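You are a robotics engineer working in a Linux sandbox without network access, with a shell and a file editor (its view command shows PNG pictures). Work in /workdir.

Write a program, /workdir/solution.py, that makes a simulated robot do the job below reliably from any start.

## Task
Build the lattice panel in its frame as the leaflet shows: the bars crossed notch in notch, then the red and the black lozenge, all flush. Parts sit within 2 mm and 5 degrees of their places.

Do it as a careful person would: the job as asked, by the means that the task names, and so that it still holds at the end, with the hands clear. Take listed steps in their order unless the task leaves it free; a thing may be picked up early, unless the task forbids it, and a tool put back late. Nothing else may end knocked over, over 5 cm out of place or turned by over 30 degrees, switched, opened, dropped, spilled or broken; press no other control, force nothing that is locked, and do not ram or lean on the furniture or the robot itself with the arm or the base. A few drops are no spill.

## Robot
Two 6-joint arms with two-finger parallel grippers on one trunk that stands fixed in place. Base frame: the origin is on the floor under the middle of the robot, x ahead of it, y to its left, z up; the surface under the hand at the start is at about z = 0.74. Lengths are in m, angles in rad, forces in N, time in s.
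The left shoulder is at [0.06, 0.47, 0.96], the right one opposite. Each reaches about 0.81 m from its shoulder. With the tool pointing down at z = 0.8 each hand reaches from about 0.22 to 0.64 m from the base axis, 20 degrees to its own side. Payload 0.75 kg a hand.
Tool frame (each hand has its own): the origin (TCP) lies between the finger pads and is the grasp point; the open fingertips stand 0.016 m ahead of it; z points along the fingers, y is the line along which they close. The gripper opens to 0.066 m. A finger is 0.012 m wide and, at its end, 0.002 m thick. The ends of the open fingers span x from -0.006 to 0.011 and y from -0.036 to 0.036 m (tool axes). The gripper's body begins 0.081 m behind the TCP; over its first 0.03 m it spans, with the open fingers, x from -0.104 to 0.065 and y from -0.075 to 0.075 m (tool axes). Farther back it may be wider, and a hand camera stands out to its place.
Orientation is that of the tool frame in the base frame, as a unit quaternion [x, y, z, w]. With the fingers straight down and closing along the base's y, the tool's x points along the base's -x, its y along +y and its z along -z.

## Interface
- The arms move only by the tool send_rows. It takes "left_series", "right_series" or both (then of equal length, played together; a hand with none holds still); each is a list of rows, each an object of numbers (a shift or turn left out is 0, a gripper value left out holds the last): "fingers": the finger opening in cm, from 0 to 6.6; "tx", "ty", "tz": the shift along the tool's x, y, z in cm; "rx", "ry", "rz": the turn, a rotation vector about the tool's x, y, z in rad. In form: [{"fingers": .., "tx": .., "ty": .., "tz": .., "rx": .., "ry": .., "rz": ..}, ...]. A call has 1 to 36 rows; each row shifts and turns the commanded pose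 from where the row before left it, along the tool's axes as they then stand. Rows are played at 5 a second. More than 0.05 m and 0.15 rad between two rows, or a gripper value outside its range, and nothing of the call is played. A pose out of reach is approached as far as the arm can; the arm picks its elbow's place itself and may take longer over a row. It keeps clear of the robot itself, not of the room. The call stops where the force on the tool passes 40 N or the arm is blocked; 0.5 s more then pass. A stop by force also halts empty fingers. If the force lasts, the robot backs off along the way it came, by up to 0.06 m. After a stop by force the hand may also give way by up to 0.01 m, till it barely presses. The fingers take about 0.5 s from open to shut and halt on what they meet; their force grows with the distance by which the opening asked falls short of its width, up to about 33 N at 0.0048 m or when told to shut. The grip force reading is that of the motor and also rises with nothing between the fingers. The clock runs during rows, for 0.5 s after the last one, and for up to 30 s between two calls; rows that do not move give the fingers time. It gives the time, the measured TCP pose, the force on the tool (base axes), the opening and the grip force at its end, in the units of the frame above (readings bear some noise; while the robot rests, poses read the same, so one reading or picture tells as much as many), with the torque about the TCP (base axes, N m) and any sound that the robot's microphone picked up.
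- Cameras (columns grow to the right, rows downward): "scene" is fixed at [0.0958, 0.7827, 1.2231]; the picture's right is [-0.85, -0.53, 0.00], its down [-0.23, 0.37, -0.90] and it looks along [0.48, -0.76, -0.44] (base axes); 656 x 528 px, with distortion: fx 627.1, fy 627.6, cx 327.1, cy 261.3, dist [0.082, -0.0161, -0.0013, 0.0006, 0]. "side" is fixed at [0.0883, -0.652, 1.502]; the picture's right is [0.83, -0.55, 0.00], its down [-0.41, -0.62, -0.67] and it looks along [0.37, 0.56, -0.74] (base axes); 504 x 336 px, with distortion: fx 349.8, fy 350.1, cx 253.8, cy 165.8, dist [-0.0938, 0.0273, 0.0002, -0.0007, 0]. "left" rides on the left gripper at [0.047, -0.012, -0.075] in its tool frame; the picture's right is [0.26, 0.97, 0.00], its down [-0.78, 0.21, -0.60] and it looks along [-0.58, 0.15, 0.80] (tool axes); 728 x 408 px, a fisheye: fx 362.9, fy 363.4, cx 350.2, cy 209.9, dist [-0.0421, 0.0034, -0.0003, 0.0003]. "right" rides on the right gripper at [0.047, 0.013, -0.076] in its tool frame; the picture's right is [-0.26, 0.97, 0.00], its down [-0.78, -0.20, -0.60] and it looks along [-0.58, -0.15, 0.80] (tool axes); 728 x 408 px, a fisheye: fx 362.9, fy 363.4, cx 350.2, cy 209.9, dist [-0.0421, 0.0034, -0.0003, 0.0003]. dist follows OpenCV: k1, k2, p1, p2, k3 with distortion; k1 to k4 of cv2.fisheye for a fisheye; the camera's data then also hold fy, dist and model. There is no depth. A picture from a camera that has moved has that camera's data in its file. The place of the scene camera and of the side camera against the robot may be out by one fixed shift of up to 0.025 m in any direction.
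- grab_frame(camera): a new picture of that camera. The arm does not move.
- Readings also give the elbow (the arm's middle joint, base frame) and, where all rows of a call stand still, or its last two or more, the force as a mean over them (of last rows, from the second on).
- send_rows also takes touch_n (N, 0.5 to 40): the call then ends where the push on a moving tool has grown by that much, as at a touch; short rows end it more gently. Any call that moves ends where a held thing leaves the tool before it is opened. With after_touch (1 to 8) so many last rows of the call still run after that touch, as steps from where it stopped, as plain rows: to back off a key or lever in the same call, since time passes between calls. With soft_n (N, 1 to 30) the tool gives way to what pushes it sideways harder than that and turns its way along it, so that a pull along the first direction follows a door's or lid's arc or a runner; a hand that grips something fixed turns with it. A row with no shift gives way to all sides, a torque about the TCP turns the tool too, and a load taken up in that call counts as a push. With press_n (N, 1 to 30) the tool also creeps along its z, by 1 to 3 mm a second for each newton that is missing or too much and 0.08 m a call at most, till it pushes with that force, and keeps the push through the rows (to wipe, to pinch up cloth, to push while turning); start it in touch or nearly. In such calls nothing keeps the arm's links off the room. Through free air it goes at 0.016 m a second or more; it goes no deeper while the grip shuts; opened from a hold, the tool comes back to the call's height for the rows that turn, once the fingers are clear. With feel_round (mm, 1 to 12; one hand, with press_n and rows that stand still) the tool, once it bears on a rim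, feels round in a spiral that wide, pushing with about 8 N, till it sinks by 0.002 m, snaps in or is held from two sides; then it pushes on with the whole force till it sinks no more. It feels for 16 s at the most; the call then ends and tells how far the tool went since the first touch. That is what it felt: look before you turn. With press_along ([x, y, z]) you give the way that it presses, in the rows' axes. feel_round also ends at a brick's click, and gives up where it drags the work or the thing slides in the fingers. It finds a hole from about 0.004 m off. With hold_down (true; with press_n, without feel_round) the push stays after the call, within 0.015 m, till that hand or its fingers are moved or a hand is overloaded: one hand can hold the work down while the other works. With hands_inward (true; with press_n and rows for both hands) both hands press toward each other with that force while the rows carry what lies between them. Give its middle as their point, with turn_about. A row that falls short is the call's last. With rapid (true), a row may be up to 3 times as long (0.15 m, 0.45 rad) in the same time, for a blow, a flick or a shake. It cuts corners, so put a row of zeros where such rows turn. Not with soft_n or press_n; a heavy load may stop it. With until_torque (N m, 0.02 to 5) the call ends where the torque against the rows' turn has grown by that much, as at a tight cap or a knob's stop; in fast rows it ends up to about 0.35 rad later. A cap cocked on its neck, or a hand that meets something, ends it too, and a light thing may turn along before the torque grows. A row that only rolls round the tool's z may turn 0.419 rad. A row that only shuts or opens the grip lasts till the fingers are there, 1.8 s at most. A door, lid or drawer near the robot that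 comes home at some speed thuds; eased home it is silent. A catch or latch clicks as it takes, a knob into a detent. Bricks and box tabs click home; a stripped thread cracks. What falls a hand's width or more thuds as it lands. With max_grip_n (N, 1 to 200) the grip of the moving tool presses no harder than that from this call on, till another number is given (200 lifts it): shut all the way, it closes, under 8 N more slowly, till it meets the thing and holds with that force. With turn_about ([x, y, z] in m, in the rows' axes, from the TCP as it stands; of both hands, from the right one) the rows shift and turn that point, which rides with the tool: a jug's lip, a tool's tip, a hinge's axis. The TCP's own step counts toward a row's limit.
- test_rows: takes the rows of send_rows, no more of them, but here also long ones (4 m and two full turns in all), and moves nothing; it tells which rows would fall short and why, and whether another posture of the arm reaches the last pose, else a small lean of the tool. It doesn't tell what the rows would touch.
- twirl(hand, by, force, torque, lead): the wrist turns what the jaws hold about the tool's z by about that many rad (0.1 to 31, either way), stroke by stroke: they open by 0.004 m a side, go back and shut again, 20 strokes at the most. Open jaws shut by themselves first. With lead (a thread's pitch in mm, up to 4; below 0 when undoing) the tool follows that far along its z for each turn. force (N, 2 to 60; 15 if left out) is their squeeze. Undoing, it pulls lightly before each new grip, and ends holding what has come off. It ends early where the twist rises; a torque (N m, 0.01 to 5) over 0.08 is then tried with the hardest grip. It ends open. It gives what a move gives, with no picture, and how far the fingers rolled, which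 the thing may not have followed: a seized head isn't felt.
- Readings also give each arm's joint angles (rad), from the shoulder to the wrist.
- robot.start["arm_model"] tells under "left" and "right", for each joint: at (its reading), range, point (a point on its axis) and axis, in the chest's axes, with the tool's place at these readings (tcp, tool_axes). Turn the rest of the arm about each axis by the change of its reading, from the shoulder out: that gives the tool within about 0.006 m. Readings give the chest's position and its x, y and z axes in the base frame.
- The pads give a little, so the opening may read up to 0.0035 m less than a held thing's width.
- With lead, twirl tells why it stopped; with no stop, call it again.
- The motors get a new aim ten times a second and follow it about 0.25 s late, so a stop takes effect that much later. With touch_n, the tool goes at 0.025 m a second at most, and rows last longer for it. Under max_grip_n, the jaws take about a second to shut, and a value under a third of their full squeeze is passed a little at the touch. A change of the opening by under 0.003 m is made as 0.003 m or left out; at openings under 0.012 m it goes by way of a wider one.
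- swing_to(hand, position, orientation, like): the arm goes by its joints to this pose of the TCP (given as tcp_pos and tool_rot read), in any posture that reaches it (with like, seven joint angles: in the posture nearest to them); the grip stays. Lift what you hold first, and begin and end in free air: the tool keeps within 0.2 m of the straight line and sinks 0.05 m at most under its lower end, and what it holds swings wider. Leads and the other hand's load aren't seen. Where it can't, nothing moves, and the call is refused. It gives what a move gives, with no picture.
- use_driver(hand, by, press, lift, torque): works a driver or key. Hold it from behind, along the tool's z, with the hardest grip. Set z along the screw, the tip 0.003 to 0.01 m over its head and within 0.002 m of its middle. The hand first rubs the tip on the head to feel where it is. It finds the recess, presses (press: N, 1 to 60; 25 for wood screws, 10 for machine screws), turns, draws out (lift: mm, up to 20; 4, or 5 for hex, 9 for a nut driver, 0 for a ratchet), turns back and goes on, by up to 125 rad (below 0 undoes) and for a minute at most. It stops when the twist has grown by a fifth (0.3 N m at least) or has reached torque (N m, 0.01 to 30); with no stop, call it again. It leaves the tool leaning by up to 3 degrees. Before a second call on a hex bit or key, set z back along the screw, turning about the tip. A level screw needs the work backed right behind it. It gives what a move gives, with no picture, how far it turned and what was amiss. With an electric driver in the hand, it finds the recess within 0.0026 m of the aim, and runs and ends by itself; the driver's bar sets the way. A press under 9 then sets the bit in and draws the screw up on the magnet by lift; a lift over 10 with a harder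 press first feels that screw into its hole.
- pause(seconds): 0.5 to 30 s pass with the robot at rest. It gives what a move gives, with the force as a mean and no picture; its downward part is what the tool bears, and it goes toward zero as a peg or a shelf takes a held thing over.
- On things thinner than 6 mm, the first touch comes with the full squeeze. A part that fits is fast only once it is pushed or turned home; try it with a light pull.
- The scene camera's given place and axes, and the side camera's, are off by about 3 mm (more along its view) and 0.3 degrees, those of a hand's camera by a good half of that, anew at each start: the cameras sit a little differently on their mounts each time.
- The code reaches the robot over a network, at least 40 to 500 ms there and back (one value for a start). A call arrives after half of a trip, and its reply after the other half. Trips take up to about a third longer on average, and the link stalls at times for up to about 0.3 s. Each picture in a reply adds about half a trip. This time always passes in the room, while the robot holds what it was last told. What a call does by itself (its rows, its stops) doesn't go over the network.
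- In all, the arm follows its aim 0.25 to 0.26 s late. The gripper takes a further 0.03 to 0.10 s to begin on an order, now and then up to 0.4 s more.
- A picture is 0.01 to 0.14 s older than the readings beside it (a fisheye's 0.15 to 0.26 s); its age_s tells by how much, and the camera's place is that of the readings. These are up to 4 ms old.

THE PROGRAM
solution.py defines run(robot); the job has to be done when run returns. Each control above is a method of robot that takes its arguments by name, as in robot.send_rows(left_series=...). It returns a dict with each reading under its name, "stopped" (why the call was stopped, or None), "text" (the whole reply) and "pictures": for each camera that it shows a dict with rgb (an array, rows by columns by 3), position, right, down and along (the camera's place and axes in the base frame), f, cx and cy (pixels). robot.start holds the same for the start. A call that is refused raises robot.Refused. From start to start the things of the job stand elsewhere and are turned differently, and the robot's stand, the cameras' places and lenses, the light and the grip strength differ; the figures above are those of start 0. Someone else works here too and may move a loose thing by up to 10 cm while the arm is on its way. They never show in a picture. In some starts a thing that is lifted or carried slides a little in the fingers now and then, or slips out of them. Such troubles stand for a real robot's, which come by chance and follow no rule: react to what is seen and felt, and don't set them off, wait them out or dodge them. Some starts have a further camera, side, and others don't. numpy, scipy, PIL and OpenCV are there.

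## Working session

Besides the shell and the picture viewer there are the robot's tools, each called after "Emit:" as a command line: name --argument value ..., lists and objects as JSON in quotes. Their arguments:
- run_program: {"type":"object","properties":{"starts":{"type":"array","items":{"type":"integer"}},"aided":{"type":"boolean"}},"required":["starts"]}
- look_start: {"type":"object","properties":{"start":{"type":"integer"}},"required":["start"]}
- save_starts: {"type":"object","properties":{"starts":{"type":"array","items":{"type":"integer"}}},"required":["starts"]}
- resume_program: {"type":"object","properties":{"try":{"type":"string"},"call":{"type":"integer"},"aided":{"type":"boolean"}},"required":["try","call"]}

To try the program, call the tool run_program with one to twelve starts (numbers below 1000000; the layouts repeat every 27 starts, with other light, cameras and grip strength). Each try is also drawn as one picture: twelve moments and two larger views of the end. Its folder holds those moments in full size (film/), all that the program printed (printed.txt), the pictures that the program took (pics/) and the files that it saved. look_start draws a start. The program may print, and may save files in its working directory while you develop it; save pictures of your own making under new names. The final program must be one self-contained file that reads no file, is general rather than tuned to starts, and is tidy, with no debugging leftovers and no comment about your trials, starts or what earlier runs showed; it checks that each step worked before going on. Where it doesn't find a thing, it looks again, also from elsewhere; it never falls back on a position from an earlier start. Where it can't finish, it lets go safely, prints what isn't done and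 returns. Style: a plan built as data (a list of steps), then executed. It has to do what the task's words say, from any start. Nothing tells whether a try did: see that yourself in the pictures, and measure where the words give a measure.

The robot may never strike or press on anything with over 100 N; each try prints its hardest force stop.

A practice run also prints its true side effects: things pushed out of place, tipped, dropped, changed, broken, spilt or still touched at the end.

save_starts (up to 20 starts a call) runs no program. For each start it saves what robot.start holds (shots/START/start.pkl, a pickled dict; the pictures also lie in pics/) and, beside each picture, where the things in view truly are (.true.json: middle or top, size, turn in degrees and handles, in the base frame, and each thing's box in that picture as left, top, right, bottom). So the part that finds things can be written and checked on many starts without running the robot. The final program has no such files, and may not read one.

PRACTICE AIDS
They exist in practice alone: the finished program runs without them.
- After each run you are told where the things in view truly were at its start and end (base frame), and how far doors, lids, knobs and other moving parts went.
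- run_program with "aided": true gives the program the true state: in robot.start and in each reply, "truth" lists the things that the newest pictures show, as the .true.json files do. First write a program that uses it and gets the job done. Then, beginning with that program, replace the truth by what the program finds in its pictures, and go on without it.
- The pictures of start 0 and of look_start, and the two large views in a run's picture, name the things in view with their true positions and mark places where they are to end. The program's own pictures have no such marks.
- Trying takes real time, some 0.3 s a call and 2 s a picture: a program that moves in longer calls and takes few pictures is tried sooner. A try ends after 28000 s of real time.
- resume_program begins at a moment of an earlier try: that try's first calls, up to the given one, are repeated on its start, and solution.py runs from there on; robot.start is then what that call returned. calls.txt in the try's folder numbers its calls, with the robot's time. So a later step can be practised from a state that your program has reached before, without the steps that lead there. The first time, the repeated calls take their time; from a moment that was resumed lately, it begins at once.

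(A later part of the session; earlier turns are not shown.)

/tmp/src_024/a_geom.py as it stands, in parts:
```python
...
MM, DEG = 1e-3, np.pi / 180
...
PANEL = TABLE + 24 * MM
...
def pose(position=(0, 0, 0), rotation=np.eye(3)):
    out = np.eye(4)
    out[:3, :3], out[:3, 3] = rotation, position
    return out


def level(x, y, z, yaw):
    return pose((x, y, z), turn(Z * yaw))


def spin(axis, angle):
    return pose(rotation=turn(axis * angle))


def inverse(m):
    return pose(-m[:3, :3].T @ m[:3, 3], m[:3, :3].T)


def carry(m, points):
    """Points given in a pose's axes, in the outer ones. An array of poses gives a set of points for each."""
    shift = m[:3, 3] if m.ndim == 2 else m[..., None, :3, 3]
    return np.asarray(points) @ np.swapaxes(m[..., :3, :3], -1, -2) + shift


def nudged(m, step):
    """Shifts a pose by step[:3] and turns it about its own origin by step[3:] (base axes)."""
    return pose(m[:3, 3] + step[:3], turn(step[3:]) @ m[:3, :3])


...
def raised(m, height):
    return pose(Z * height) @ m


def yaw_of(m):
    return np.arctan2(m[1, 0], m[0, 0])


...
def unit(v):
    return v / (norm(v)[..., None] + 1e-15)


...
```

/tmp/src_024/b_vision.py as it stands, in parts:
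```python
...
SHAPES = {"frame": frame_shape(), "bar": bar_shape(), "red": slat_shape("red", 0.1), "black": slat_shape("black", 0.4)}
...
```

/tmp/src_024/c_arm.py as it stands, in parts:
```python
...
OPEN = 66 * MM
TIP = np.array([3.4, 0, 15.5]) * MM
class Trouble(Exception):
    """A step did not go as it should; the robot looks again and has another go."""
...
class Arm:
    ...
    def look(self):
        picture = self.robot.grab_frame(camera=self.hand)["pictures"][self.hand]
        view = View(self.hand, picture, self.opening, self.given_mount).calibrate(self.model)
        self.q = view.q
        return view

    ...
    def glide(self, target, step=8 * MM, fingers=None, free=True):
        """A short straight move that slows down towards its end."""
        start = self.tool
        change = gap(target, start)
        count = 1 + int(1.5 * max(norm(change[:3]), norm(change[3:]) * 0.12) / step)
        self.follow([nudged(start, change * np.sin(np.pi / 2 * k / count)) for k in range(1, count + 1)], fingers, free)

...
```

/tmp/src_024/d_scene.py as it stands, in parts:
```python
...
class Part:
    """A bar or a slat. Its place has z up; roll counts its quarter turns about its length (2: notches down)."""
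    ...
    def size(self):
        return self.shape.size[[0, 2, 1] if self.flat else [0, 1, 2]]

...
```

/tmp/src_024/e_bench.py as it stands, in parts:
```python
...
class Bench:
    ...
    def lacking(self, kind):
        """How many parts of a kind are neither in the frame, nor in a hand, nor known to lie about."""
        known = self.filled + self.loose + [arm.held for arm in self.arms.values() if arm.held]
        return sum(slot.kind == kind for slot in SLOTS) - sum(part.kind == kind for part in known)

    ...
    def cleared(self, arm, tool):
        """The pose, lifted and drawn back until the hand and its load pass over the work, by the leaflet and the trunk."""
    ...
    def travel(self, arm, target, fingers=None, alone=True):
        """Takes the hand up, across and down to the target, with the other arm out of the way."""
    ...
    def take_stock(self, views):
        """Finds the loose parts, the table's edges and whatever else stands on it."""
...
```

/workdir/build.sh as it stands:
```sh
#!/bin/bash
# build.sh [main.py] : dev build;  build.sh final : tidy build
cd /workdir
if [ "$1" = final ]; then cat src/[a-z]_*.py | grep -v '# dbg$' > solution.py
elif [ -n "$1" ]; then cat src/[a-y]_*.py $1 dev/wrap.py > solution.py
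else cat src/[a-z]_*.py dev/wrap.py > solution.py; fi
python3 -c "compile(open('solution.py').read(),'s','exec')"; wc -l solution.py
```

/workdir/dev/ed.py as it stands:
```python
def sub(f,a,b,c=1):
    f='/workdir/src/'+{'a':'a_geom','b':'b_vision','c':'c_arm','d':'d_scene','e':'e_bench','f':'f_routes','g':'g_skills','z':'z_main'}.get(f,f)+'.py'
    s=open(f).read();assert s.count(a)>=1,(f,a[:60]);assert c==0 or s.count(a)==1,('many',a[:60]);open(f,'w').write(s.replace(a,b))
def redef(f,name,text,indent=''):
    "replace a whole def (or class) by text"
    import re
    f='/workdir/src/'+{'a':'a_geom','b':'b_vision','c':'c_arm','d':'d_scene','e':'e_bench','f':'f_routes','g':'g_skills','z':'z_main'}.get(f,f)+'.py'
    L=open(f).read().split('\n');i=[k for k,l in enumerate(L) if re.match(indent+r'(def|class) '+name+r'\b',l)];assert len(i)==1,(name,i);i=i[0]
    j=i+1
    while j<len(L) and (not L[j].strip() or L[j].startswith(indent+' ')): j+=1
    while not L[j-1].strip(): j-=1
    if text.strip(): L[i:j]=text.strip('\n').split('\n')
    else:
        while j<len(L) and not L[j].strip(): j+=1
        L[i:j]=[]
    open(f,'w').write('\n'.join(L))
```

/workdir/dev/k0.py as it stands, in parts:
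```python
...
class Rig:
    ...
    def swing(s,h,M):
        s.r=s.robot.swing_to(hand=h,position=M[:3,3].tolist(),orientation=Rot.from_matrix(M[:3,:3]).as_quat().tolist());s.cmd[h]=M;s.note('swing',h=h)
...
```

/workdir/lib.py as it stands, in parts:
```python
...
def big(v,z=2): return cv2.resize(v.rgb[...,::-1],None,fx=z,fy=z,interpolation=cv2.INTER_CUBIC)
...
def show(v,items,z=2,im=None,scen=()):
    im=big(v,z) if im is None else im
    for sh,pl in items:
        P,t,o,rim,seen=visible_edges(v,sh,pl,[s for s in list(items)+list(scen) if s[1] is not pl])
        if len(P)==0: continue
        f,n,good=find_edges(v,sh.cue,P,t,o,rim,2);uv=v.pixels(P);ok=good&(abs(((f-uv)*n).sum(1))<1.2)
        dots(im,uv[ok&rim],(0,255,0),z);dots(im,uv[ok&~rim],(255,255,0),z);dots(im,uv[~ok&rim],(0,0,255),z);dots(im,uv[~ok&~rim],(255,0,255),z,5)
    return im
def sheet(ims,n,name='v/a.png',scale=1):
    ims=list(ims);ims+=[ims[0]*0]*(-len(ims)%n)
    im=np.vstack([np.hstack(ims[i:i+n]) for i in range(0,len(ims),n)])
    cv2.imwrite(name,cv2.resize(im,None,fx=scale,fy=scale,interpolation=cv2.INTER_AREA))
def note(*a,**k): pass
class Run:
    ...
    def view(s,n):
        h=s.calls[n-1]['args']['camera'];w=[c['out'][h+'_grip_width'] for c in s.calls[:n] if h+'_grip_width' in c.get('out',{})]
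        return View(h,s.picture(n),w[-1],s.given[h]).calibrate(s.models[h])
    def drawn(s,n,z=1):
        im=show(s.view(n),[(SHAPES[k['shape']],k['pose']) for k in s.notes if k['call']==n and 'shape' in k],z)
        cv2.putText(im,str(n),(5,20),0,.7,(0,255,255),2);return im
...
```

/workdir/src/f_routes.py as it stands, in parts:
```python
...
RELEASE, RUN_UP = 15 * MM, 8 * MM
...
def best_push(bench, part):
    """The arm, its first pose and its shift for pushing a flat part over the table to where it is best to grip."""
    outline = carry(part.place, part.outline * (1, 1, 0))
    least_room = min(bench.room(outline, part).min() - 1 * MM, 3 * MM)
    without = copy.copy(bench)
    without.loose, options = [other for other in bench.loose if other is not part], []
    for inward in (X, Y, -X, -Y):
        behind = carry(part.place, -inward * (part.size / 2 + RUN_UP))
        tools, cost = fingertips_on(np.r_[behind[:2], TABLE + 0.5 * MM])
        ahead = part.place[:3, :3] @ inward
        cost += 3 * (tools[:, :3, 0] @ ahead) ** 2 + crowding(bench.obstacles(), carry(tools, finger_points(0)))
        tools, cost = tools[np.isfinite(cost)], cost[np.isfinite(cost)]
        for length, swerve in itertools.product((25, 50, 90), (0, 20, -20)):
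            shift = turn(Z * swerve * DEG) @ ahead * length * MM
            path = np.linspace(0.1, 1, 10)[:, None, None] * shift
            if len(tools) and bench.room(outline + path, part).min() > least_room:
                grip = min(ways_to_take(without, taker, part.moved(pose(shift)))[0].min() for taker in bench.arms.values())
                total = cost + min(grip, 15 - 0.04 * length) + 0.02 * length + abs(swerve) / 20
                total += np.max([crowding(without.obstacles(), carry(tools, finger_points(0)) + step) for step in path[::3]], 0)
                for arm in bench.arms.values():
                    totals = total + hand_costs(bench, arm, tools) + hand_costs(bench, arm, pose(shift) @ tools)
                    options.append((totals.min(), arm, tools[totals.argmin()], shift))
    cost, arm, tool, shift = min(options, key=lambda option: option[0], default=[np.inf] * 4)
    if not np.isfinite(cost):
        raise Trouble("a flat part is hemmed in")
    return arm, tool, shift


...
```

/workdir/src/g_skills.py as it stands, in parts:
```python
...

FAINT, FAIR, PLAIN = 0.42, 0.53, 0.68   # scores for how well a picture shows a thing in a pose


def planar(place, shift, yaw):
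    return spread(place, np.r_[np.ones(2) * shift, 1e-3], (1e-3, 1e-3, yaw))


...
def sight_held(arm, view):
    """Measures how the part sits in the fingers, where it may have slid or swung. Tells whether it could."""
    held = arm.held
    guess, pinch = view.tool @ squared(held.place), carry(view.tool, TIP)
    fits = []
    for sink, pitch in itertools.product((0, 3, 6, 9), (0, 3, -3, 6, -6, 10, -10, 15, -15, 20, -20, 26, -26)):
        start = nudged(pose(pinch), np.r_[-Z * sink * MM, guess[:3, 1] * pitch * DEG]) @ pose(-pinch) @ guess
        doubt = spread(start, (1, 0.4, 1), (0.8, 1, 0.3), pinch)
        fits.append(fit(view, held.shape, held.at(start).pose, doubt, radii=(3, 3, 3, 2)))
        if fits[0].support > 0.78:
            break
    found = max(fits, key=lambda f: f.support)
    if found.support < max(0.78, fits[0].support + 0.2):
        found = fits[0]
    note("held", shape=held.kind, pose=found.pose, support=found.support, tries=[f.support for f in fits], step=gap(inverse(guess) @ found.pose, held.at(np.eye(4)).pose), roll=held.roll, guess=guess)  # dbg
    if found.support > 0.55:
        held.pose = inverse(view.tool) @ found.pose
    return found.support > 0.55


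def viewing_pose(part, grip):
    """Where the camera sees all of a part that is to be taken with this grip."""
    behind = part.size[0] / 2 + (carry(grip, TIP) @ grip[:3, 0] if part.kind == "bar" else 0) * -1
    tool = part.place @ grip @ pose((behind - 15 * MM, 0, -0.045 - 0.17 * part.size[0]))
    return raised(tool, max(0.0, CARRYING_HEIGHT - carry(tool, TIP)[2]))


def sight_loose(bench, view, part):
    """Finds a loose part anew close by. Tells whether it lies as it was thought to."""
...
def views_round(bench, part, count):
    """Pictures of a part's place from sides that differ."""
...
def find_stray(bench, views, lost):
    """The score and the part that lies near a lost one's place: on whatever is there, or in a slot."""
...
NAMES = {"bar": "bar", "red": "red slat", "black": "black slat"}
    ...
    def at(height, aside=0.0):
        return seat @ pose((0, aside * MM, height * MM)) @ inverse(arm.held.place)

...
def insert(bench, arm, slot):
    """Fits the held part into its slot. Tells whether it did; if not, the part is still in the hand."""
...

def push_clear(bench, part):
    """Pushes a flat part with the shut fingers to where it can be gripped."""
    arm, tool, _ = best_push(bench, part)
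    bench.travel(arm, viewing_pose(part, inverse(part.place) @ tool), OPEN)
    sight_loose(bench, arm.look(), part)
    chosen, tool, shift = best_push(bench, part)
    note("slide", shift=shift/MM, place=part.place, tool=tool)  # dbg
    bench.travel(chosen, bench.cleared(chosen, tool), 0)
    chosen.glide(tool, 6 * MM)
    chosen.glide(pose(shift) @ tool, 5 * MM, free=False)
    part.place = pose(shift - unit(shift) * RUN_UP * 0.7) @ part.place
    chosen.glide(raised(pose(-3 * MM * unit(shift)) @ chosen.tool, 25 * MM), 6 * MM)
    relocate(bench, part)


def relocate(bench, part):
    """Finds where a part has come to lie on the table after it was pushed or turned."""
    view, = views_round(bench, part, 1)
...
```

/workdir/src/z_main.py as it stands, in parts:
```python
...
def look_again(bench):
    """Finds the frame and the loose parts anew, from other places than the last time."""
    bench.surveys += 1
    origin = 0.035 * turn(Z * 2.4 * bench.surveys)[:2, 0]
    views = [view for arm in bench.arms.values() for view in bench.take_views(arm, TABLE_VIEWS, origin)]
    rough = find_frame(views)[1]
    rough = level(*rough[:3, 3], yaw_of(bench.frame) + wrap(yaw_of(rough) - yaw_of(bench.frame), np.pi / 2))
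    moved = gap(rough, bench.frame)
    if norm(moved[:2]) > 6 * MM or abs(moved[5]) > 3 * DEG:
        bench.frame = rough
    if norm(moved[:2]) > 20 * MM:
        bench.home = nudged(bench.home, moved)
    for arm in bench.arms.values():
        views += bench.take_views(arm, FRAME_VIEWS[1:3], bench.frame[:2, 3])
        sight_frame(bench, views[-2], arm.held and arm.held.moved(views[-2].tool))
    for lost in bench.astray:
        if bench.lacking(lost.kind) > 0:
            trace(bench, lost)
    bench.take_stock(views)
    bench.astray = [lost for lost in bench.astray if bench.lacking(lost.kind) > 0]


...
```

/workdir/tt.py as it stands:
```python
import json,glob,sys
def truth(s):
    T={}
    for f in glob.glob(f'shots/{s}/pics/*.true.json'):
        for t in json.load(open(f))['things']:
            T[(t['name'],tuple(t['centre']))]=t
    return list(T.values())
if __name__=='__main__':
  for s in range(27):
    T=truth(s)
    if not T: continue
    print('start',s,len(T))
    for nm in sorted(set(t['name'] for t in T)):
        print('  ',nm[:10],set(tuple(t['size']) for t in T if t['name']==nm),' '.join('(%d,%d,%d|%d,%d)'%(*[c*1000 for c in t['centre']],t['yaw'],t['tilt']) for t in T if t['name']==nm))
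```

Emit:
run_program --starts '[22,14,49,20]' --aided true

```text
start 22: the program ran to its end; ended at 187 s after 98 calls; force stops 0; side effects: lattice slat7 is still touched; picture: runs/025_start22/film.png
truly, at the start (base frame, m): lattice frame middle [0.468, 0.164, 0.752], turned -90.0 degrees; notched lattice bar middle [0.562, 0.527, 0.756], turned -3.0 degrees; notched lattice bar middle [0.56, 0.493, 0.756], turned -3.0 degrees; notched lattice bar middle [0.558, 0.459, 0.756], turned -3.0 degrees; notched lattice bar middle [0.556, 0.425, 0.756], turned -3.0 degrees; notched lattice bar middle [0.554, 0.391, 0.756], turned -3.0 degrees; notched lattice bar middle [0.552, 0.357, 0.756], turned -3.0 degrees; red lacquered slat middle [0.62, -0.069, 0.749], turned -115.0 degrees; red lacquered slat middle [0.37, -0.329, 0.749], turned 20.0 degrees; red lacquered slat middle [0.294, 0.043, 0.749], turned 65.0 degrees; red lacquered slat middle [0.316, -0.14, 0.749], turned -16.0 degrees; black lacquered slat middle [0.421, 0.0, 0.749], turned 169.0 degrees; black lacquered slat middle [0.318, -0.287, 0.749], turned 2.0 degrees; black lacquered slat middle [0.629, -0.322, 0.749], turned 56.0 degrees; black lacquered slat middle [0.443, -0.274, 0.743], turned 179.0 degrees; black lacquered slat middle [0.639, -0.183, 0.749], turned 111.0 degrees
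truly, at the end (base frame, m): lattice frame middle [0.468, 0.164, 0.752], turned -90.0 degrees; notched lattice bar middle [0.562, 0.527, 0.756], turned -3.0 degrees; notched lattice bar middle [0.56, 0.493, 0.756], turned -3.0 degrees; notched lattice bar middle [0.558, 0.459, 0.756], turned -3.0 degrees; notched lattice bar middle [0.556, 0.425, 0.756], turned -3.0 degrees; notched lattice bar middle [0.554, 0.391, 0.756], turned -3.0 degrees; notched lattice bar middle [0.552, 0.357, 0.756], turned -3.0 degrees; red lacquered slat middle [0.62, -0.069, 0.749], turned -115.0 degrees; red lacquered slat middle [0.37, -0.329, 0.749], turned 20.0 degrees; red lacquered slat middle [0.294, 0.043, 0.749], turned 65.0 degrees; red lacquered slat middle [0.316, -0.14, 0.749], turned -16.0 degrees; black lacquered slat middle [0.421, 0.0, 0.749], turned 169.0 degrees; black lacquered slat middle [0.318, -0.287, 0.749], turned 2.0 degrees; black lacquered slat middle [0.629, -0.322, 0.749], turned 56.0 degrees; black lacquered slat middle [0.541, -0.32, 0.803], turned 150.0 degrees; black lacquered slat middle [0.639, -0.183, 0.749], turned 111.0 degrees
30 15 held 18.0 0.02
-45 15 held 18.0 0.39
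Traceback (most recent call last):
  File "solution.py", line 2162, in run
    try: _run(r)
         ~~~~^^^
  File "solution.py", line 2104, in run
    part=set_down(bench,arm,spots,costs)
  File "solution.py", line 1717, in set_down
    raise Trouble("there is no room to put the part down")
<run_path>.Trouble: there is no room to put the part down

real 267 cpu 29 calls 98

start 14: the program ran to its end; ended at 132 s after 81 calls; force stops 0; side effects: lattice slat6 is still touched; picture: runs/025_start14/film.png
truly, at the start (base frame, m): lattice frame middle [0.498, -0.007, 0.752], turned -94.0 degrees; notched lattice bar middle [0.491, 0.379, 0.756], turned 9.0 degrees; notched lattice bar middle [0.496, 0.346, 0.756], turned 9.0 degrees; notched lattice bar middle [0.502, 0.312, 0.756], turned 9.0 degrees; notched lattice bar middle [0.507, 0.278, 0.756], turned 9.0 degrees; notched lattice bar middle [0.512, 0.245, 0.756], turned 9.0 degrees; notched lattice bar middle [0.518, 0.211, 0.756], turned 9.0 degrees; red lacquered slat middle [0.408, -0.249, 0.755], turned 0.0 degrees; red lacquered slat middle [0.417, -0.171, 0.749], turned -179.0 degrees; red lacquered slat middle [0.674, -0.191, 0.749], turned -159.0 degrees; red lacquered slat middle [0.355, -0.467, 0.749], turned -55.0 degrees; black lacquered slat middle [0.52, -0.482, 0.749], turned -109.0 degrees; black lacquered slat middle [0.292, -0.373, 0.749], turned -53.0 degrees; black lacquered slat middle [0.592, -0.198, 0.743], turned -113.0 degrees; black lacquered slat middle [0.422, -0.47, 0.749], turned -44.0 degrees; black lacquered slat middle [0.66, -0.277, 0.749], turned 46.0 degrees
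truly, at the end (base frame, m): lattice frame middle [0.498, -0.007, 0.752], turned -94.0 degrees; notched lattice bar middle [0.491, 0.379, 0.756], turned 9.0 degrees; notched lattice bar middle [0.496, 0.346, 0.756], turned 9.0 degrees; notched lattice bar middle [0.502, 0.312, 0.756], turned 9.0 degrees; notched lattice bar middle [0.507, 0.278, 0.756], turned 9.0 degrees; notched lattice bar middle [0.512, 0.245, 0.756], turned 9.0 degrees; notched lattice bar middle [0.518, 0.211, 0.756], turned 9.0 degrees; red lacquered slat middle [0.408, -0.249, 0.755], turned 0.0 degrees; red lacquered slat middle [0.417, -0.171, 0.749], turned -179.0 degrees; red lacquered slat middle [0.674, -0.191, 0.749], turned -159.0 degrees; red lacquered slat middle [0.355, -0.467, 0.749], turned -55.0 degrees; black lacquered slat middle [0.52, -0.482, 0.749], turned -109.0 degrees; black lacquered slat middle [0.292, -0.373, 0.749], turned -53.0 degrees; black lacquered slat middle [0.656, -0.365, 0.802], turned 166.0 degrees; black lacquered slat middle [0.422, -0.47, 0.749], turned -44.0 degrees; black lacquered slat middle [0.66, -0.277, 0.749], turned 46.0 degrees
30 15 held 17.8 0.52
-45 15 held 17.9 0.51
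Traceback (most recent call last):
  File "solution.py", line 2162, in run
    try: _run(r)
         ~~~~^^^
  File "solution.py", line 2104, in run
    part=set_down(bench,arm,spots,costs)
  File "solution.py", line 1717, in set_down
    raise Trouble("there is no room to put the part down")
<run_path>.Trouble: there is no room to put the part down

real 210 cpu 25 calls 81

start 49: the program ran to its end; ended at 139 s after 63 calls; force stops 0; side effects: none; picture: runs/025_start49/film.png
truly, at the start (base frame, m): lattice frame middle [0.468, 0.164, 0.752], turned -90.0 degrees; notched lattice bar middle [0.562, 0.527, 0.756], turned -3.0 degrees; notched lattice bar middle [0.56, 0.493, 0.756], turned -3.0 degrees; notched lattice bar middle [0.558, 0.459, 0.756], turned -3.0 degrees; notched lattice bar middle [0.556, 0.425, 0.756], turned -3.0 degrees; notched lattice bar middle [0.554, 0.391, 0.756], turned -3.0 degrees; notched lattice bar middle [0.552, 0.357, 0.756], turned -3.0 degrees; red lacquered slat middle [0.62, -0.069, 0.749], turned -115.0 degrees; red lacquered slat middle [0.37, -0.329, 0.749], turned 20.0 degrees; red lacquered slat middle [0.294, 0.043, 0.749], turned 65.0 degrees; red lacquered slat middle [0.316, -0.14, 0.749], turned -16.0 degrees; black lacquered slat middle [0.421, 0.0, 0.749], turned 169.0 degrees; black lacquered slat middle [0.318, -0.287, 0.749], turned 2.0 degrees; black lacquered slat middle [0.629, -0.322, 0.749], turned 56.0 degrees; black lacquered slat middle [0.443, -0.274, 0.743], turned 179.0 degrees; black lacquered slat middle [0.639, -0.183, 0.749], turned 111.0 degrees
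truly, at the end (base frame, m): lattice frame middle [0.468, 0.164, 0.752], turned -90.0 degrees; notched lattice bar middle [0.562, 0.527, 0.756], turned -3.0 degrees; notched lattice bar middle [0.56, 0.493, 0.756], turned -3.0 degrees; notched lattice bar middle [0.558, 0.459, 0.756], turned -3.0 degrees; notched lattice bar middle [0.556, 0.425, 0.756], turned -3.0 degrees; notched lattice bar middle [0.554, 0.391, 0.756], turned -3.0 degrees; notched lattice bar middle [0.552, 0.357, 0.756], turned -3.0 degrees; red lacquered slat middle [0.62, -0.069, 0.749], turned -115.0 degrees; red lacquered slat middle [0.37, -0.329, 0.749], turned 20.0 degrees; red lacquered slat middle [0.294, 0.043, 0.749], turned 65.0 degrees; red lacquered slat middle [0.316, -0.14, 0.749], turned -16.0 degrees; black lacquered slat middle [0.421, 0.0, 0.749], turned 169.0 degrees; black lacquered slat middle [0.318, -0.287, 0.749], turned 2.0 degrees; black lacquered slat middle [0.629, -0.322, 0.749], turned 56.0 degrees; black lacquered slat middle [0.552, -0.272, 0.743], turned -172.0 degrees; black lacquered slat middle [0.639, -0.183, 0.749], turned 111.0 degrees
Traceback (most recent call last):
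  File "solution.py", line 2162, in run
    try: _run(r)
         ~~~~^^^
  File "solution.py", line 2097, in run
    arm=get_hold(bench,lambda:best_take(bench,part))
  File "solution.py", line 1959, in get_hold
    elif pick(bench, take):
         ~~~~^^^^^^^^^^^^^
  File "solution.py", line 1685, in pick
    if not sight_loose(bench, arm.look(), part):
           ~~~~~~~~~~~^^^^^^^^^^^^^^^^^^^^^^^^^
  File "solution.py", line 1584, in sight_loose
    raise Trouble(f"a {NAMES[part.kind]} is not where it was")
<run_path>.Trouble: a black slat is not where it was

real 204 cpu 28 calls 63

start 20: the program ran to its end; ended at 154 s after 82 calls; force stops 0; side effects: lattice slat1 is still touched; picture: runs/025_start20/film.png
truly, at the start (base frame, m): lattice frame middle [0.472, 0.095, 0.752], turned -91.0 degrees; notched lattice bar middle [0.509, 0.489, 0.756], turned -20.0 degrees; notched lattice bar middle [0.498, 0.457, 0.756], turned -20.0 degrees; notched lattice bar middle [0.486, 0.425, 0.756], turned -20.0 degrees; notched lattice bar middle [0.475, 0.393, 0.756], turned -20.0 degrees; notched lattice bar middle [0.463, 0.361, 0.756], turned -20.0 degrees; notched lattice bar middle [0.451, 0.329, 0.756], turned -20.0 degrees; red lacquered slat middle [0.408, -0.149, 0.755], turned 0.0 degrees; red lacquered slat middle [0.491, -0.07, 0.743], turned 170.0 degrees; red lacquered slat middle [0.667, -0.199, 0.749], turned -104.0 degrees; red lacquered slat middle [0.286, -0.297, 0.749], turned -67.0 degrees; black lacquered slat middle [0.307, -0.177, 0.749], turned -109.0 degrees; black lacquered slat middle [0.528, -0.352, 0.749], turned -27.0 degrees; black lacquered slat middle [0.308, -0.017, 0.749], turned -76.0 degrees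; black lacquered slat middle [0.625, -0.09, 0.749], turned 66.0 degrees; black lacquered slat middle [0.512, -0.115, 0.755], turned 0.0 degrees
truly, at the end (base frame, m): lattice frame middle [0.472, 0.095, 0.752], turned -91.0 degrees; notched lattice bar middle [0.509, 0.489, 0.756], turned -20.0 degrees; notched lattice bar middle [0.498, 0.457, 0.756], turned -20.0 degrees; notched lattice bar middle [0.486, 0.425, 0.756], turned -20.0 degrees; notched lattice bar middle [0.475, 0.393, 0.756], turned -20.0 degrees; notched lattice bar middle [0.463, 0.361, 0.756], turned -20.0 degrees; notched lattice bar middle [0.451, 0.329, 0.756], turned -20.0 degrees; red lacquered slat middle [0.408, -0.149, 0.755], turned 0.0 degrees; red lacquered slat middle [0.64, -0.358, 0.804], turned 165.0 degrees; red lacquered slat middle [0.667, -0.199, 0.749], turned -104.0 degrees; red lacquered slat middle [0.286, -0.297, 0.749], turned -67.0 degrees; black lacquered slat middle [0.307, -0.177, 0.749], turned -109.0 degrees; black lacquered slat middle [0.528, -0.352, 0.749], turned -27.0 degrees; black lacquered slat middle [0.308, -0.017, 0.749], turned -76.0 degrees; black lacquered slat middle [0.625, -0.09, 0.749], turned 66.0 degrees; black lacquered slat middle [0.512, -0.115, 0.755], turned 0.0 degrees
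30 15 held 18.1 0.5
-45 15 held 18.1 0.52
Traceback (most recent call last):
  File "solution.py", line 2162, in run
    try: _run(r)
         ~~~~^^^
  File "solution.py", line 2104, in run
    part=set_down(bench,arm,spots,costs)
  File "solution.py", line 1717, in set_down
    raise Trouble("there is no room to put the part down")
<run_path>.Trouble: there is no room to put the part down

real 228 cpu 25 calls 82
```

```bash
cd /workdir && python3 dev/l1.py 025_start49 45 70 -f | cut -c1-200;  python3 dev/l1.py 025_start22 45 100 | cut -c1-200; cat > dev/o1.py <<'EOF'
from lib import *
ims=[]
R=Run('025_start49');ims+=[R.drawn(c) for c in R.shots[-3:]]
for run in ('025_start22','025_start14','025_start20'):
    R=Run(run);c=[n['call'] for n in R.notes if n['tag']=='held'];ims+=[R.drawn(k) for k in (c[0],c[2],c[4])]
sheet(ims,3,scale=.7)
EOF
./r dev/o1.py
```

```text
45 0s loose sup 0.80 score 0.00 [ 2.8  1.4 -0.1  0.   0.  -0.6] (1, 1)
45 0s slide {'shift': array([ 46.7, -17.7,  -0. ]), 'tool': array([[-0. ,  1. , -0. ,  0.4],
       [ 1. ,  0. ,  0.2, -0.3],
       [ 0.2,  0. , -1. ,  0.8],
       [ 0. ,  0. ,  0. ,  1. ]])}
46 93s follow right n=29 miss [ 0.8  0.6  1.3  0.  -0.1 -0.1] w=0.0 F=[ 2.3  0.4 -1.9](406 -280 808|89)
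47 96s follow right n=14 miss [ 0.2 -1.1  2.   0.1  0.2 -0.1] w=0.0 F=[-2.9 -2.2 13.5](406 -281 758|89)
48 100s follow right n=15 miss [-8.9 14.1  1.8  0.1  0.7  1.7] w=0.0 F=[-10.1   0.8  11.1](443 -284 757|91)
49 102s follow right n=7 miss [ 0.3 -0.3  0.2 -0.1 -0.1 -0.1] w=0.0 F=[ 3.4  1.1 -3.2](441 -283 783|91)
50 105s follow right n=8 miss [ 0.4  0.2 -0.9  0.2 -0.  -0.2] w=65.6 F=[-4.8 -3.2  0.1](464 -240 843|104)
51 0s relocated {'step': array([-10.5,  15.5,   3.3,   0.5,  -0.3,  -0. ]), 'yaw': np.float64(0.0)}
52 108s follow right n=6 miss [ 0.1  0.6  0.1 -0.1 -0.3  0.4] w=65.6 F=[ 3.1  2.9 -2. ](437 -271 815|90)
53 0s loose sup 0.75 score 0.00 [ 1.9  2.3  0.3 -0.3 -0.   4.1] (1, 1)
53 0s slide {'shift': array([ 86.2, -25.9,   0.1]), 'tool': array([[-0. , -1. ,  0. ,  0.4],
       [-1. ,  0. ,  0.2, -0.3],
       [-0.2,  0. , -1. ,  0.8],
       [ 0. ,  0. ,  0. ,  1. ]])}
54 116s follow right n=29 miss [-0.7 -0.3 -2.3 -0.2  0.2 -0.1] w=0.0 F=[-0.6 -0.3  1.3](438 -275 806|-90)
55 120s follow right n=13 miss [ 0.  -0.5  1.8  0.   0.2 -0.2] w=0.0 F=[-1.7 -1.  10.4](439 -275 758|-90)
56 126s follow right n=27 miss [-4.7 12.   2.6  0.3  0.3  1. ] w=0.0 F=[-8.7  1.   7.1](520 -289 759|-89)
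57 128s follow right n=7 miss [ 0.1 -0.6 -0.4 -0.1 -0.3  0.1] w=0.0 F=[ 4.5  1.5 -2.8](517 -288 784|-88)
58 130s follow right n=6 miss [ 0.4 -1.1 -1.  -0.4  0.2  0.2] w=65.6 F=[-5.7 -0.9  0.8](574 -354 843|-89)
59 0s relocated {'step': array([  -0.5,   27.5,    3. ,    5. ,   -0.3, -471.2]), 'yaw': np.float64(-27.0)}
59 0s pick right black (561 -270 744|-23) tip [16.   0.  -2.5] lean -4 cost 0.3 open 34
60 135s follow right n=20 miss [-0.2  0.2 -0.3  0.  -0.1  0.4] w=65.6 F=[-5.5 -2.9  0. ](567 -272 814|156)
61 0s loose sup 0.51 score 0.00 [-6.2 -2.8 -0.6  0.  -0.1 22.5] (1, 1)
61 0s pick right black (555 -272 743|-1) tip [26.   0.  -2.5] lean -4 cost 2.9 open 34
62 138s follow right n=5 miss [-0.3 -0.3 -0.1  0.3  0.1 -0. ] w=65.6 F=[-4.1 -1.7  0.4](571 -273 814|178)
63 0s loose sup 0.56 score 0.00 [-5.  10.4  5.7 -0.1  0.   9.1] (1, 0)
45 0s loose sup 0.82 score 0.00 [ 2.9  0.5 -0.1  0.2 -0.1 -1.4] (1, 1)
45 0s slide {'shift': array([ 46.5, -18.3,   0.1]), 'tool': array([[-0. ,  1. , -0. ,  0.4],
       [ 1. ,  0. ,  0.2, -0.3],
       [ 0.2,  0. , -1. ,  0.8],
       [ 0. ,  0. ,  0. ,  1. ]])}
51 0s relocated {'step': array([-12.5,  19.5,   2.9,  -3.5,   1.5,  -0. ]), 'yaw': np.float64(0.0)}
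53 0s loose sup 0.80 score 0.00 [ 0.9 -0.5 -0.2  0.1  0.   4.3] (1, 1)
53 0s slide {'shift': array([ 86. , -26.6,  -0. ]), 'tool': array([[-0. , -1. ,  0. ,  0.4],
       [-1. ,  0. ,  0.2, -0.3],
       [-0.2,  0. , -1. ,  0.8],
       [ 0. ,  0. ,  0. ,  1. ]])}
59 0s relocated {'step': array([ -6.5,   5.5,   3.1,  -1. ,  -0.1, 157.1]), 'yaw': np.float64(9.0)}
59 0s pick right black (552 -292 743|11) tip [-8.   0.  -2.5] lean 0 cost 0.0 open 34
61 0s loose sup 0.66 score 0.00 [-2.2  9.5  0.2  0.1 -0.1 -5.9] (1, 1)
61 0s pick right black (550 -283 744|5) tip [-18.    0.   -2.5] lean 15 cost 3.9 open 26
63 0s loose sup 0.54 score 0.00 [-0.1 -0.7 -0.2 -0.1 -0.  -0.6] (1, 1)
65 138s reach [-0.5  0.   2.9 -0.1 -0.   0.4]
68 0s held sup 0.90 tries [90. 90.] [-0.3 -0.6  1.9  0.  -1.1  0. ]
68 0s set_down right(554 -319 743|0)
70 0s held sup 0.92 tries [92. 92.] [-0.3 -0.4  0.4  0.   0.2 -0. ]
75 151s left [ 1.1  0.4  2.2  0.1 -0.2 -0.6]
76 153s pick right black (555 -319 743|0) tip [ 4.   0.  -2.5] lean 13 cost 0.0 open 42
78 0s loose sup 0.79 score 0.00 [ 0.9 -0.5  0.4  0.1 -0.1 -0.2] (1, 1)
80 159s reach [-0.3  0.2  3.  -0.2  0.2 -0. ]
83 0s held sup 0.02 tries [ 2. 55.] [-0.1 -0.1  0.1  0.   0.   0. ]
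83 0s set_down right(554 -319 743|14)
85 0s held sup 0.08 tries [ 8. 50.] [-0.1 -0.1 -0.   0.   0.1  0. ]
90 174s left [-0.1  0.   0.5  0.   0.  -0.5]
91 176s pick right black (553 -319 743|14) tip [-8.   0.  -2.5] lean 10 cost 0.0 open 53
93 0s loose sup 0.76 score 0.00 [-6.3 -2.1  0.5 -0.3 -0.1 -1.5] (1, 1)
95 183s reach [0.7 0.5 2.9 0.  0.1 0.1]
98 0s held sup 0.39 tries [39. 42.] [ 0.   0.  -0.2 -0.2  0.2  0. ]
```

View /workdir/v/a.png

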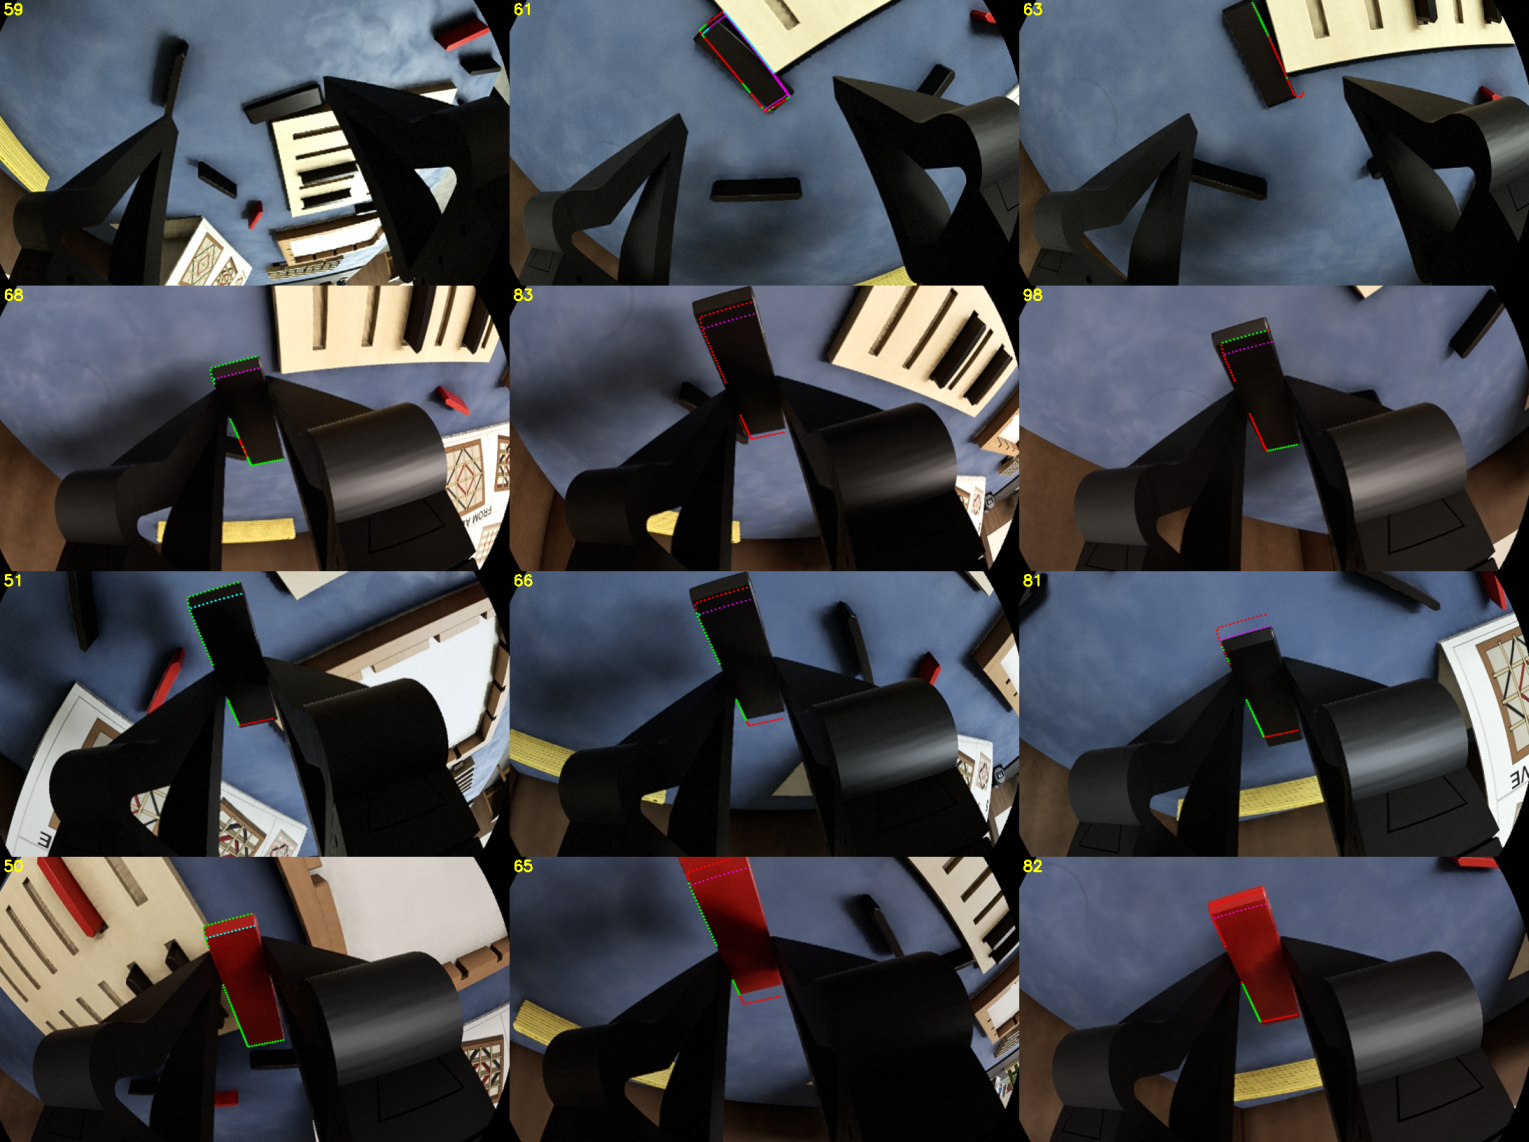

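```bash
cd /workdir && cat > /tmp/e4.py <<'EOF'
import sys; sys.path.insert(0,'dev')
from ed import *
redef('g','relocate','')
redef('g','push_clear','''
def push_clear(bench, part):
    """Pushes a flat part with the shut fingers to where it can be gripped."""
    arm, tool, _ = best_push(bench, part)
    bench.travel(arm, viewing_pose(part, inverse(part.place) @ tool), OPEN)
    sight_loose(bench, arm.look(), part)
    arm, tool, shift = best_push(bench, part)
    note("slide", shift=shift/MM, place=part.place)  # dbg
    bench.travel(arm, bench.cleared(arm, tool), 0)
    arm.glide(tool, 6 * MM, free=False)
    arm.glide(pose(shift) @ raised(tool, arm.tool[2, 3] - tool[2, 3] + 0.8 * MM), 5 * MM, free=False)
    arm.glide(raised(pose(-3 * MM * unit(shift)) @ arm.tool, 25 * MM), 6 * MM)
    bench.loose.remove(part)
    part.place = pose(shift - unit(shift) * RUN_UP) @ part.place
    if not trace(bench, part):
        raise Trouble(f"a {NAMES[part.kind]} is not where it was pushed")
''')
redef('g','trace','''
def trace(bench, part):
    """Looks for a part that went astray, and notes it as loose if it shows. Tells whether it did."""
    note("trace", kind=part.kind, place=part.place)  # dbg
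    score, found = find_stray(bench, views_round(bench, part.at(level(*part.place[:2, 3], PANEL, yaw_of(part.place))), 4), part)
    note("traced", shape=part.kind, pose=found.pose, support=score, roll=found.roll)  # dbg
    if score > SHOWN:
        part.place, part.roll, part.traced = found.place, found.roll, True
        bench.loose.append(part)
    return score > SHOWN
''')
sub('g','FAINT, FAIR, PLAIN = 0.42, 0.53, 0.68 ','FAINT, SHOWN, FAIR, PLAIN = 0.42, 0.45, 0.53, 0.68 ')
sub('z','''    for lost in bench.astray:
        if bench.lacking(lost.kind) > 0:
            trace(bench, lost)
    bench.take_stock(views)''','''    bench.astray = [lost for lost in bench.astray if bench.lacking(lost.kind) > 0 and not trace(bench, lost)]
    bench.take_stock(views)''')
sub('f','TABLE + 0.5 * MM])','TABLE + 1.5 * MM])')
sub('g','''    behind = part.size[0] / 2 + (carry(grip, TIP) @ grip[:3, 0] if part.kind == "bar" else 0) * -1
''','''    behind = part.size[0] / 2 - carry(grip, TIP) @ grip[:3, 0]
''')
sub('g','''    for sink, pitch in itertools.product((0, 3, 6, 9), (0, 3, -3, 6, -6, 10, -10, 15, -15, 20, -20, 26, -26)):
        start = nudged(pose(pinch), np.r_[-Z * sink * MM, guess[:3, 1] * pitch * DEG]) @ pose(-pinch) @ guess
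''','''    for along, sink, pitch in SLIPS:
        start = nudged(pose(pinch), np.r_[(guess[:3, 0] * along - Z * sink) * MM, guess[:3, 1] * pitch * DEG]) @ pose(-pinch) @ guess
''')
sub('g','''

def planar(''','''
# How a held part may have moved in the fingers: mm along its length, mm down and degrees of swing.
SLIPS = [*itertools.product([0], (0, 3, 6, 9), (0, 3, -3, 6, -6, 10, -10, 15, -15, 20, -20, 26, -26)),
         *itertools.product((3, -3, 6, -6, 9, -9), (0, 2), (0, 4, -4))]


def planar(''')
EOF
python3 /tmp/e4.py && ./build.sh && cat > dev/o4.py <<'EOF'
from lib import *
import lib,solution as S_
# re-run sight_held on the recorded pictures
class A: pass
for run in sys.argv[1:]:
  for d in sorted(glob.glob('runs/'+run)):
    R=Run(os.path.basename(d));out=[]
    for n in R.notes:
        if n['tag']=='held' and n['support']<.7:
            v=R.view(n['call']);a=A();a.held=Part(n['shape'],inverse(v.tool)@n['guess'],n['roll']);rec=[]
            sight_held.__globals__['note']=lambda t,**k:rec.append(k)
            sight_held(a,v);k=rec[-1]
            out.append('%d%s%d:%.0f>%.0f'%(n['call'],n['shape'][0:2],n['roll'],n['support']*100,k['support']*100)+('(%.0f,%.0f|%.0f)'%(k['step'][0]/MM,k['step'][2]/MM,k['step'][4]/DEG) if k['support']>n['support']+.05 else ''))
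    print(d[5:],' '.join(out))
EOF
head -22 lib.py; ./r dev/o4.py '025*' '024*' '022*'
```

```text
2135 solution.py
import glob,pickle,time,json,sys,os
for _f in sorted(glob.glob('/workdir/src/[a-y]_*.py')): exec(compile(open(_f).read(),_f,'exec'))
from tt import truth
np.set_printoptions(precision=2,suppress=True,linewidth=170)
def oldviews(path): return [View(l['h'],l['pic'],l['r']) for l in pickle.load(open(path,'rb')) if 'pic' in l]
def big(v,z=2): return cv2.resize(v.rgb[...,::-1],None,fx=z,fy=z,interpolation=cv2.INTER_CUBIC)
def dots(im,uv,col,z=2,r=8):
    for u in uv:
        if abs(u).max()<2000: cv2.circle(im,(int((u[0]+.5)*z*8-4),int((u[1]+.5)*z*8-4)),r,col,-1,cv2.LINE_AA,3)
    return im
def show(v,items,z=2,im=None,scen=()):
    im=big(v,z) if im is None else im
    for sh,pl in items:
        P,t,o,rim,seen=visible_edges(v,sh,pl,[s for s in list(items)+list(scen) if s[1] is not pl])
        if len(P)==0: continue
        f,n,good=find_edges(v,sh.cue,P,t,o,rim,2);uv=v.pixels(P);ok=good&(abs(((f-uv)*n).sum(1))<1.2)
        dots(im,uv[ok&rim],(0,255,0),z);dots(im,uv[ok&~rim],(255,255,0),z);dots(im,uv[~ok&rim],(0,0,255),z);dots(im,uv[~ok&~rim],(255,0,255),z,5)
    return im
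def sheet(ims,n,name='v/a.png',scale=1):
    ims=list(ims);ims+=[ims[0]*0]*(-len(ims)%n)
    im=np.vstack([np.hstack(ims[i:i+n]) for i in range(0,len(ims),n)])
    cv2.imwrite(name,cv2.resize(im,None,fx=scale,fy=scale,interpolation=cv2.INTER_AREA))
025_start14 66bl1:52>100(-6,1|0) 68bl1:48>100(-6,1|0) 81bl1:51>84(7,1|-4)
025_start20 65re1:50>100(-7,0|-0) 67re1:50>100(-7,0|-0) 82re1:52>95(3,1|-0)
025_start22 83bl1:2>80(-3,1|3) 85bl1:8>8 98bl1:39>39
025_start49 
024_start44 
024_start48 54bl0:45>45 399bl0:15>15 458bl0:28>28 460bl0:20>20 473bl0:35>35 491bl0:8>8 507bl0:9>9 509bl0:29>29 528bl0:68>68 544bl0:14>14 546bl0:35>35 564bl0:14>14 566bl0:6>6 579bl0:17>94(3,1|-1) 612bl0:51>51 628bl0:45>45 630bl0:64>64 665bl0:18>18
024_start51 383bl0:13>13 385bl0:31>31 399bl0:50>50 459bl1:54>95(5,-0|3) 486bl0:9>9 488bl0:9>9 506bl0:30>85(-3,1|4) 508bl0:19>81(9,0|4) 522bl0:56>56 587bl0:3>3 607bl0:11>11 609bl0:5>5 626bl0:16>16 628bl0:3>3 647bl0:61>61
024_start52 606bl0:49>49 608bl0:64>100(3,1|4)
024_start57 543bl0:34>34 545bl0:60>60 638bl0:54>54
024_start60 53ba0:62>62 629bl1:19>19 772bl0:62>62
024_start68 486bl0:57>85(3,0|4) 488bl0:57>57 687bl0:6>6
024_start80 191ba2:55>55
024_start92 594bl0:9>9 596bl0:7>7 724bl0:63>63
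022_start10 450bl0:64>94(2,-1|1) 452bl0:34>34
022_start11 209re0:16>16 263bl0:64>64 265bl0:62>82(-3,0|-0) 282bl0:20>20 284bl0:12>12 372bl0:0>100(3,0|0) 393bl0:65>65
022_start12 119ba0:69>69 206re0:63>63 304bl0:70>70
022_start16 328bl0:41>41 350bl0:9>9 366bl0:53>90(6,0|3) 384bl0:3>94(-2,0|0) 403bl0:9>9 405bl0:26>88(10,1|3) 421bl0:18>18 423bl0:9>9 439bl0:6>6 441bl0:6>6 457bl0:6>6 459bl0:3>3 477bl0:69>69
022_start2 280bl0:58>89(-3,-0|1) 282bl0:52>52 296bl0:64>64 298bl0:64>86(-2,1|3) 331bl0:52>52 333bl0:68>100(3,0|4) 368bl0:60>60 370bl0:69>69 409bl0:31>31 411bl0:53>53 427bl0:68>68 429bl0:62>62 445bl0:31>31 447bl0:43>97(-3,1|-0)
022_start4 307bl0:39>39 343bl0:56>59 361bl0:62>100(3,-0|4) 381bl0:53>53 383bl0:63>63 399bl0:67>92(3,0|4) 590bl0:8>8 592bl0:64>64 610bl0:62>92(3,0|3)
022_start5 313bl0:69>69 331bl0:62>84(-3,1|0) 333bl0:59>87(-2,0|1) 439bl0:58>58 441bl0:62>62 459bl0:54>86(-3,1|-1)
022_start7 393bl0:34>34 412bl0:26>26 435bl0:57>57 437bl0:57>57 549bl0:8>8 551bl0:55>55
022_start9 373bl0:12>88(9,0|4) 375bl0:0>0 408bl0:21>93(3,0|4) 410bl0:0>0 499bl0:0>0 501bl0:0>0 534bl0:3>3
```

```bash
cd /workdir && cat > dev/o1.py <<'EOF'
from lib import *
ims=[]
for run,cs in (('022_start16',(350,366,405)),('022_start9',(373,375,499)),('024_start51',(486,508,587)),('024_start48',(491,564,665)),('022_start11',(209,282)),('024_start92',(594,)),('022_start7',(549,))):
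    R=Run(run)
    for c in cs:
        n=[n for n in R.notes if n['tag']=='held' and n['call']==c][0];v=R.view(c)
        v2=copy.copy(v);im=big(v,3);im=(255*(im/255.)**.6).astype(np.uint8)
        im=show(v,[(SHAPES[n['shape']],n['guess']@spin(X,n['roll']*np.pi/2))],3,im)[0:810,720:1440];cv2.putText(im,'%s %d'%(run[4:],c),(5,30),0,1,(0,255,255),2);ims.append(im)
sheet(ims,6,scale=.42)
EOF
./r dev/o1.py
```

```text
(no output)
```

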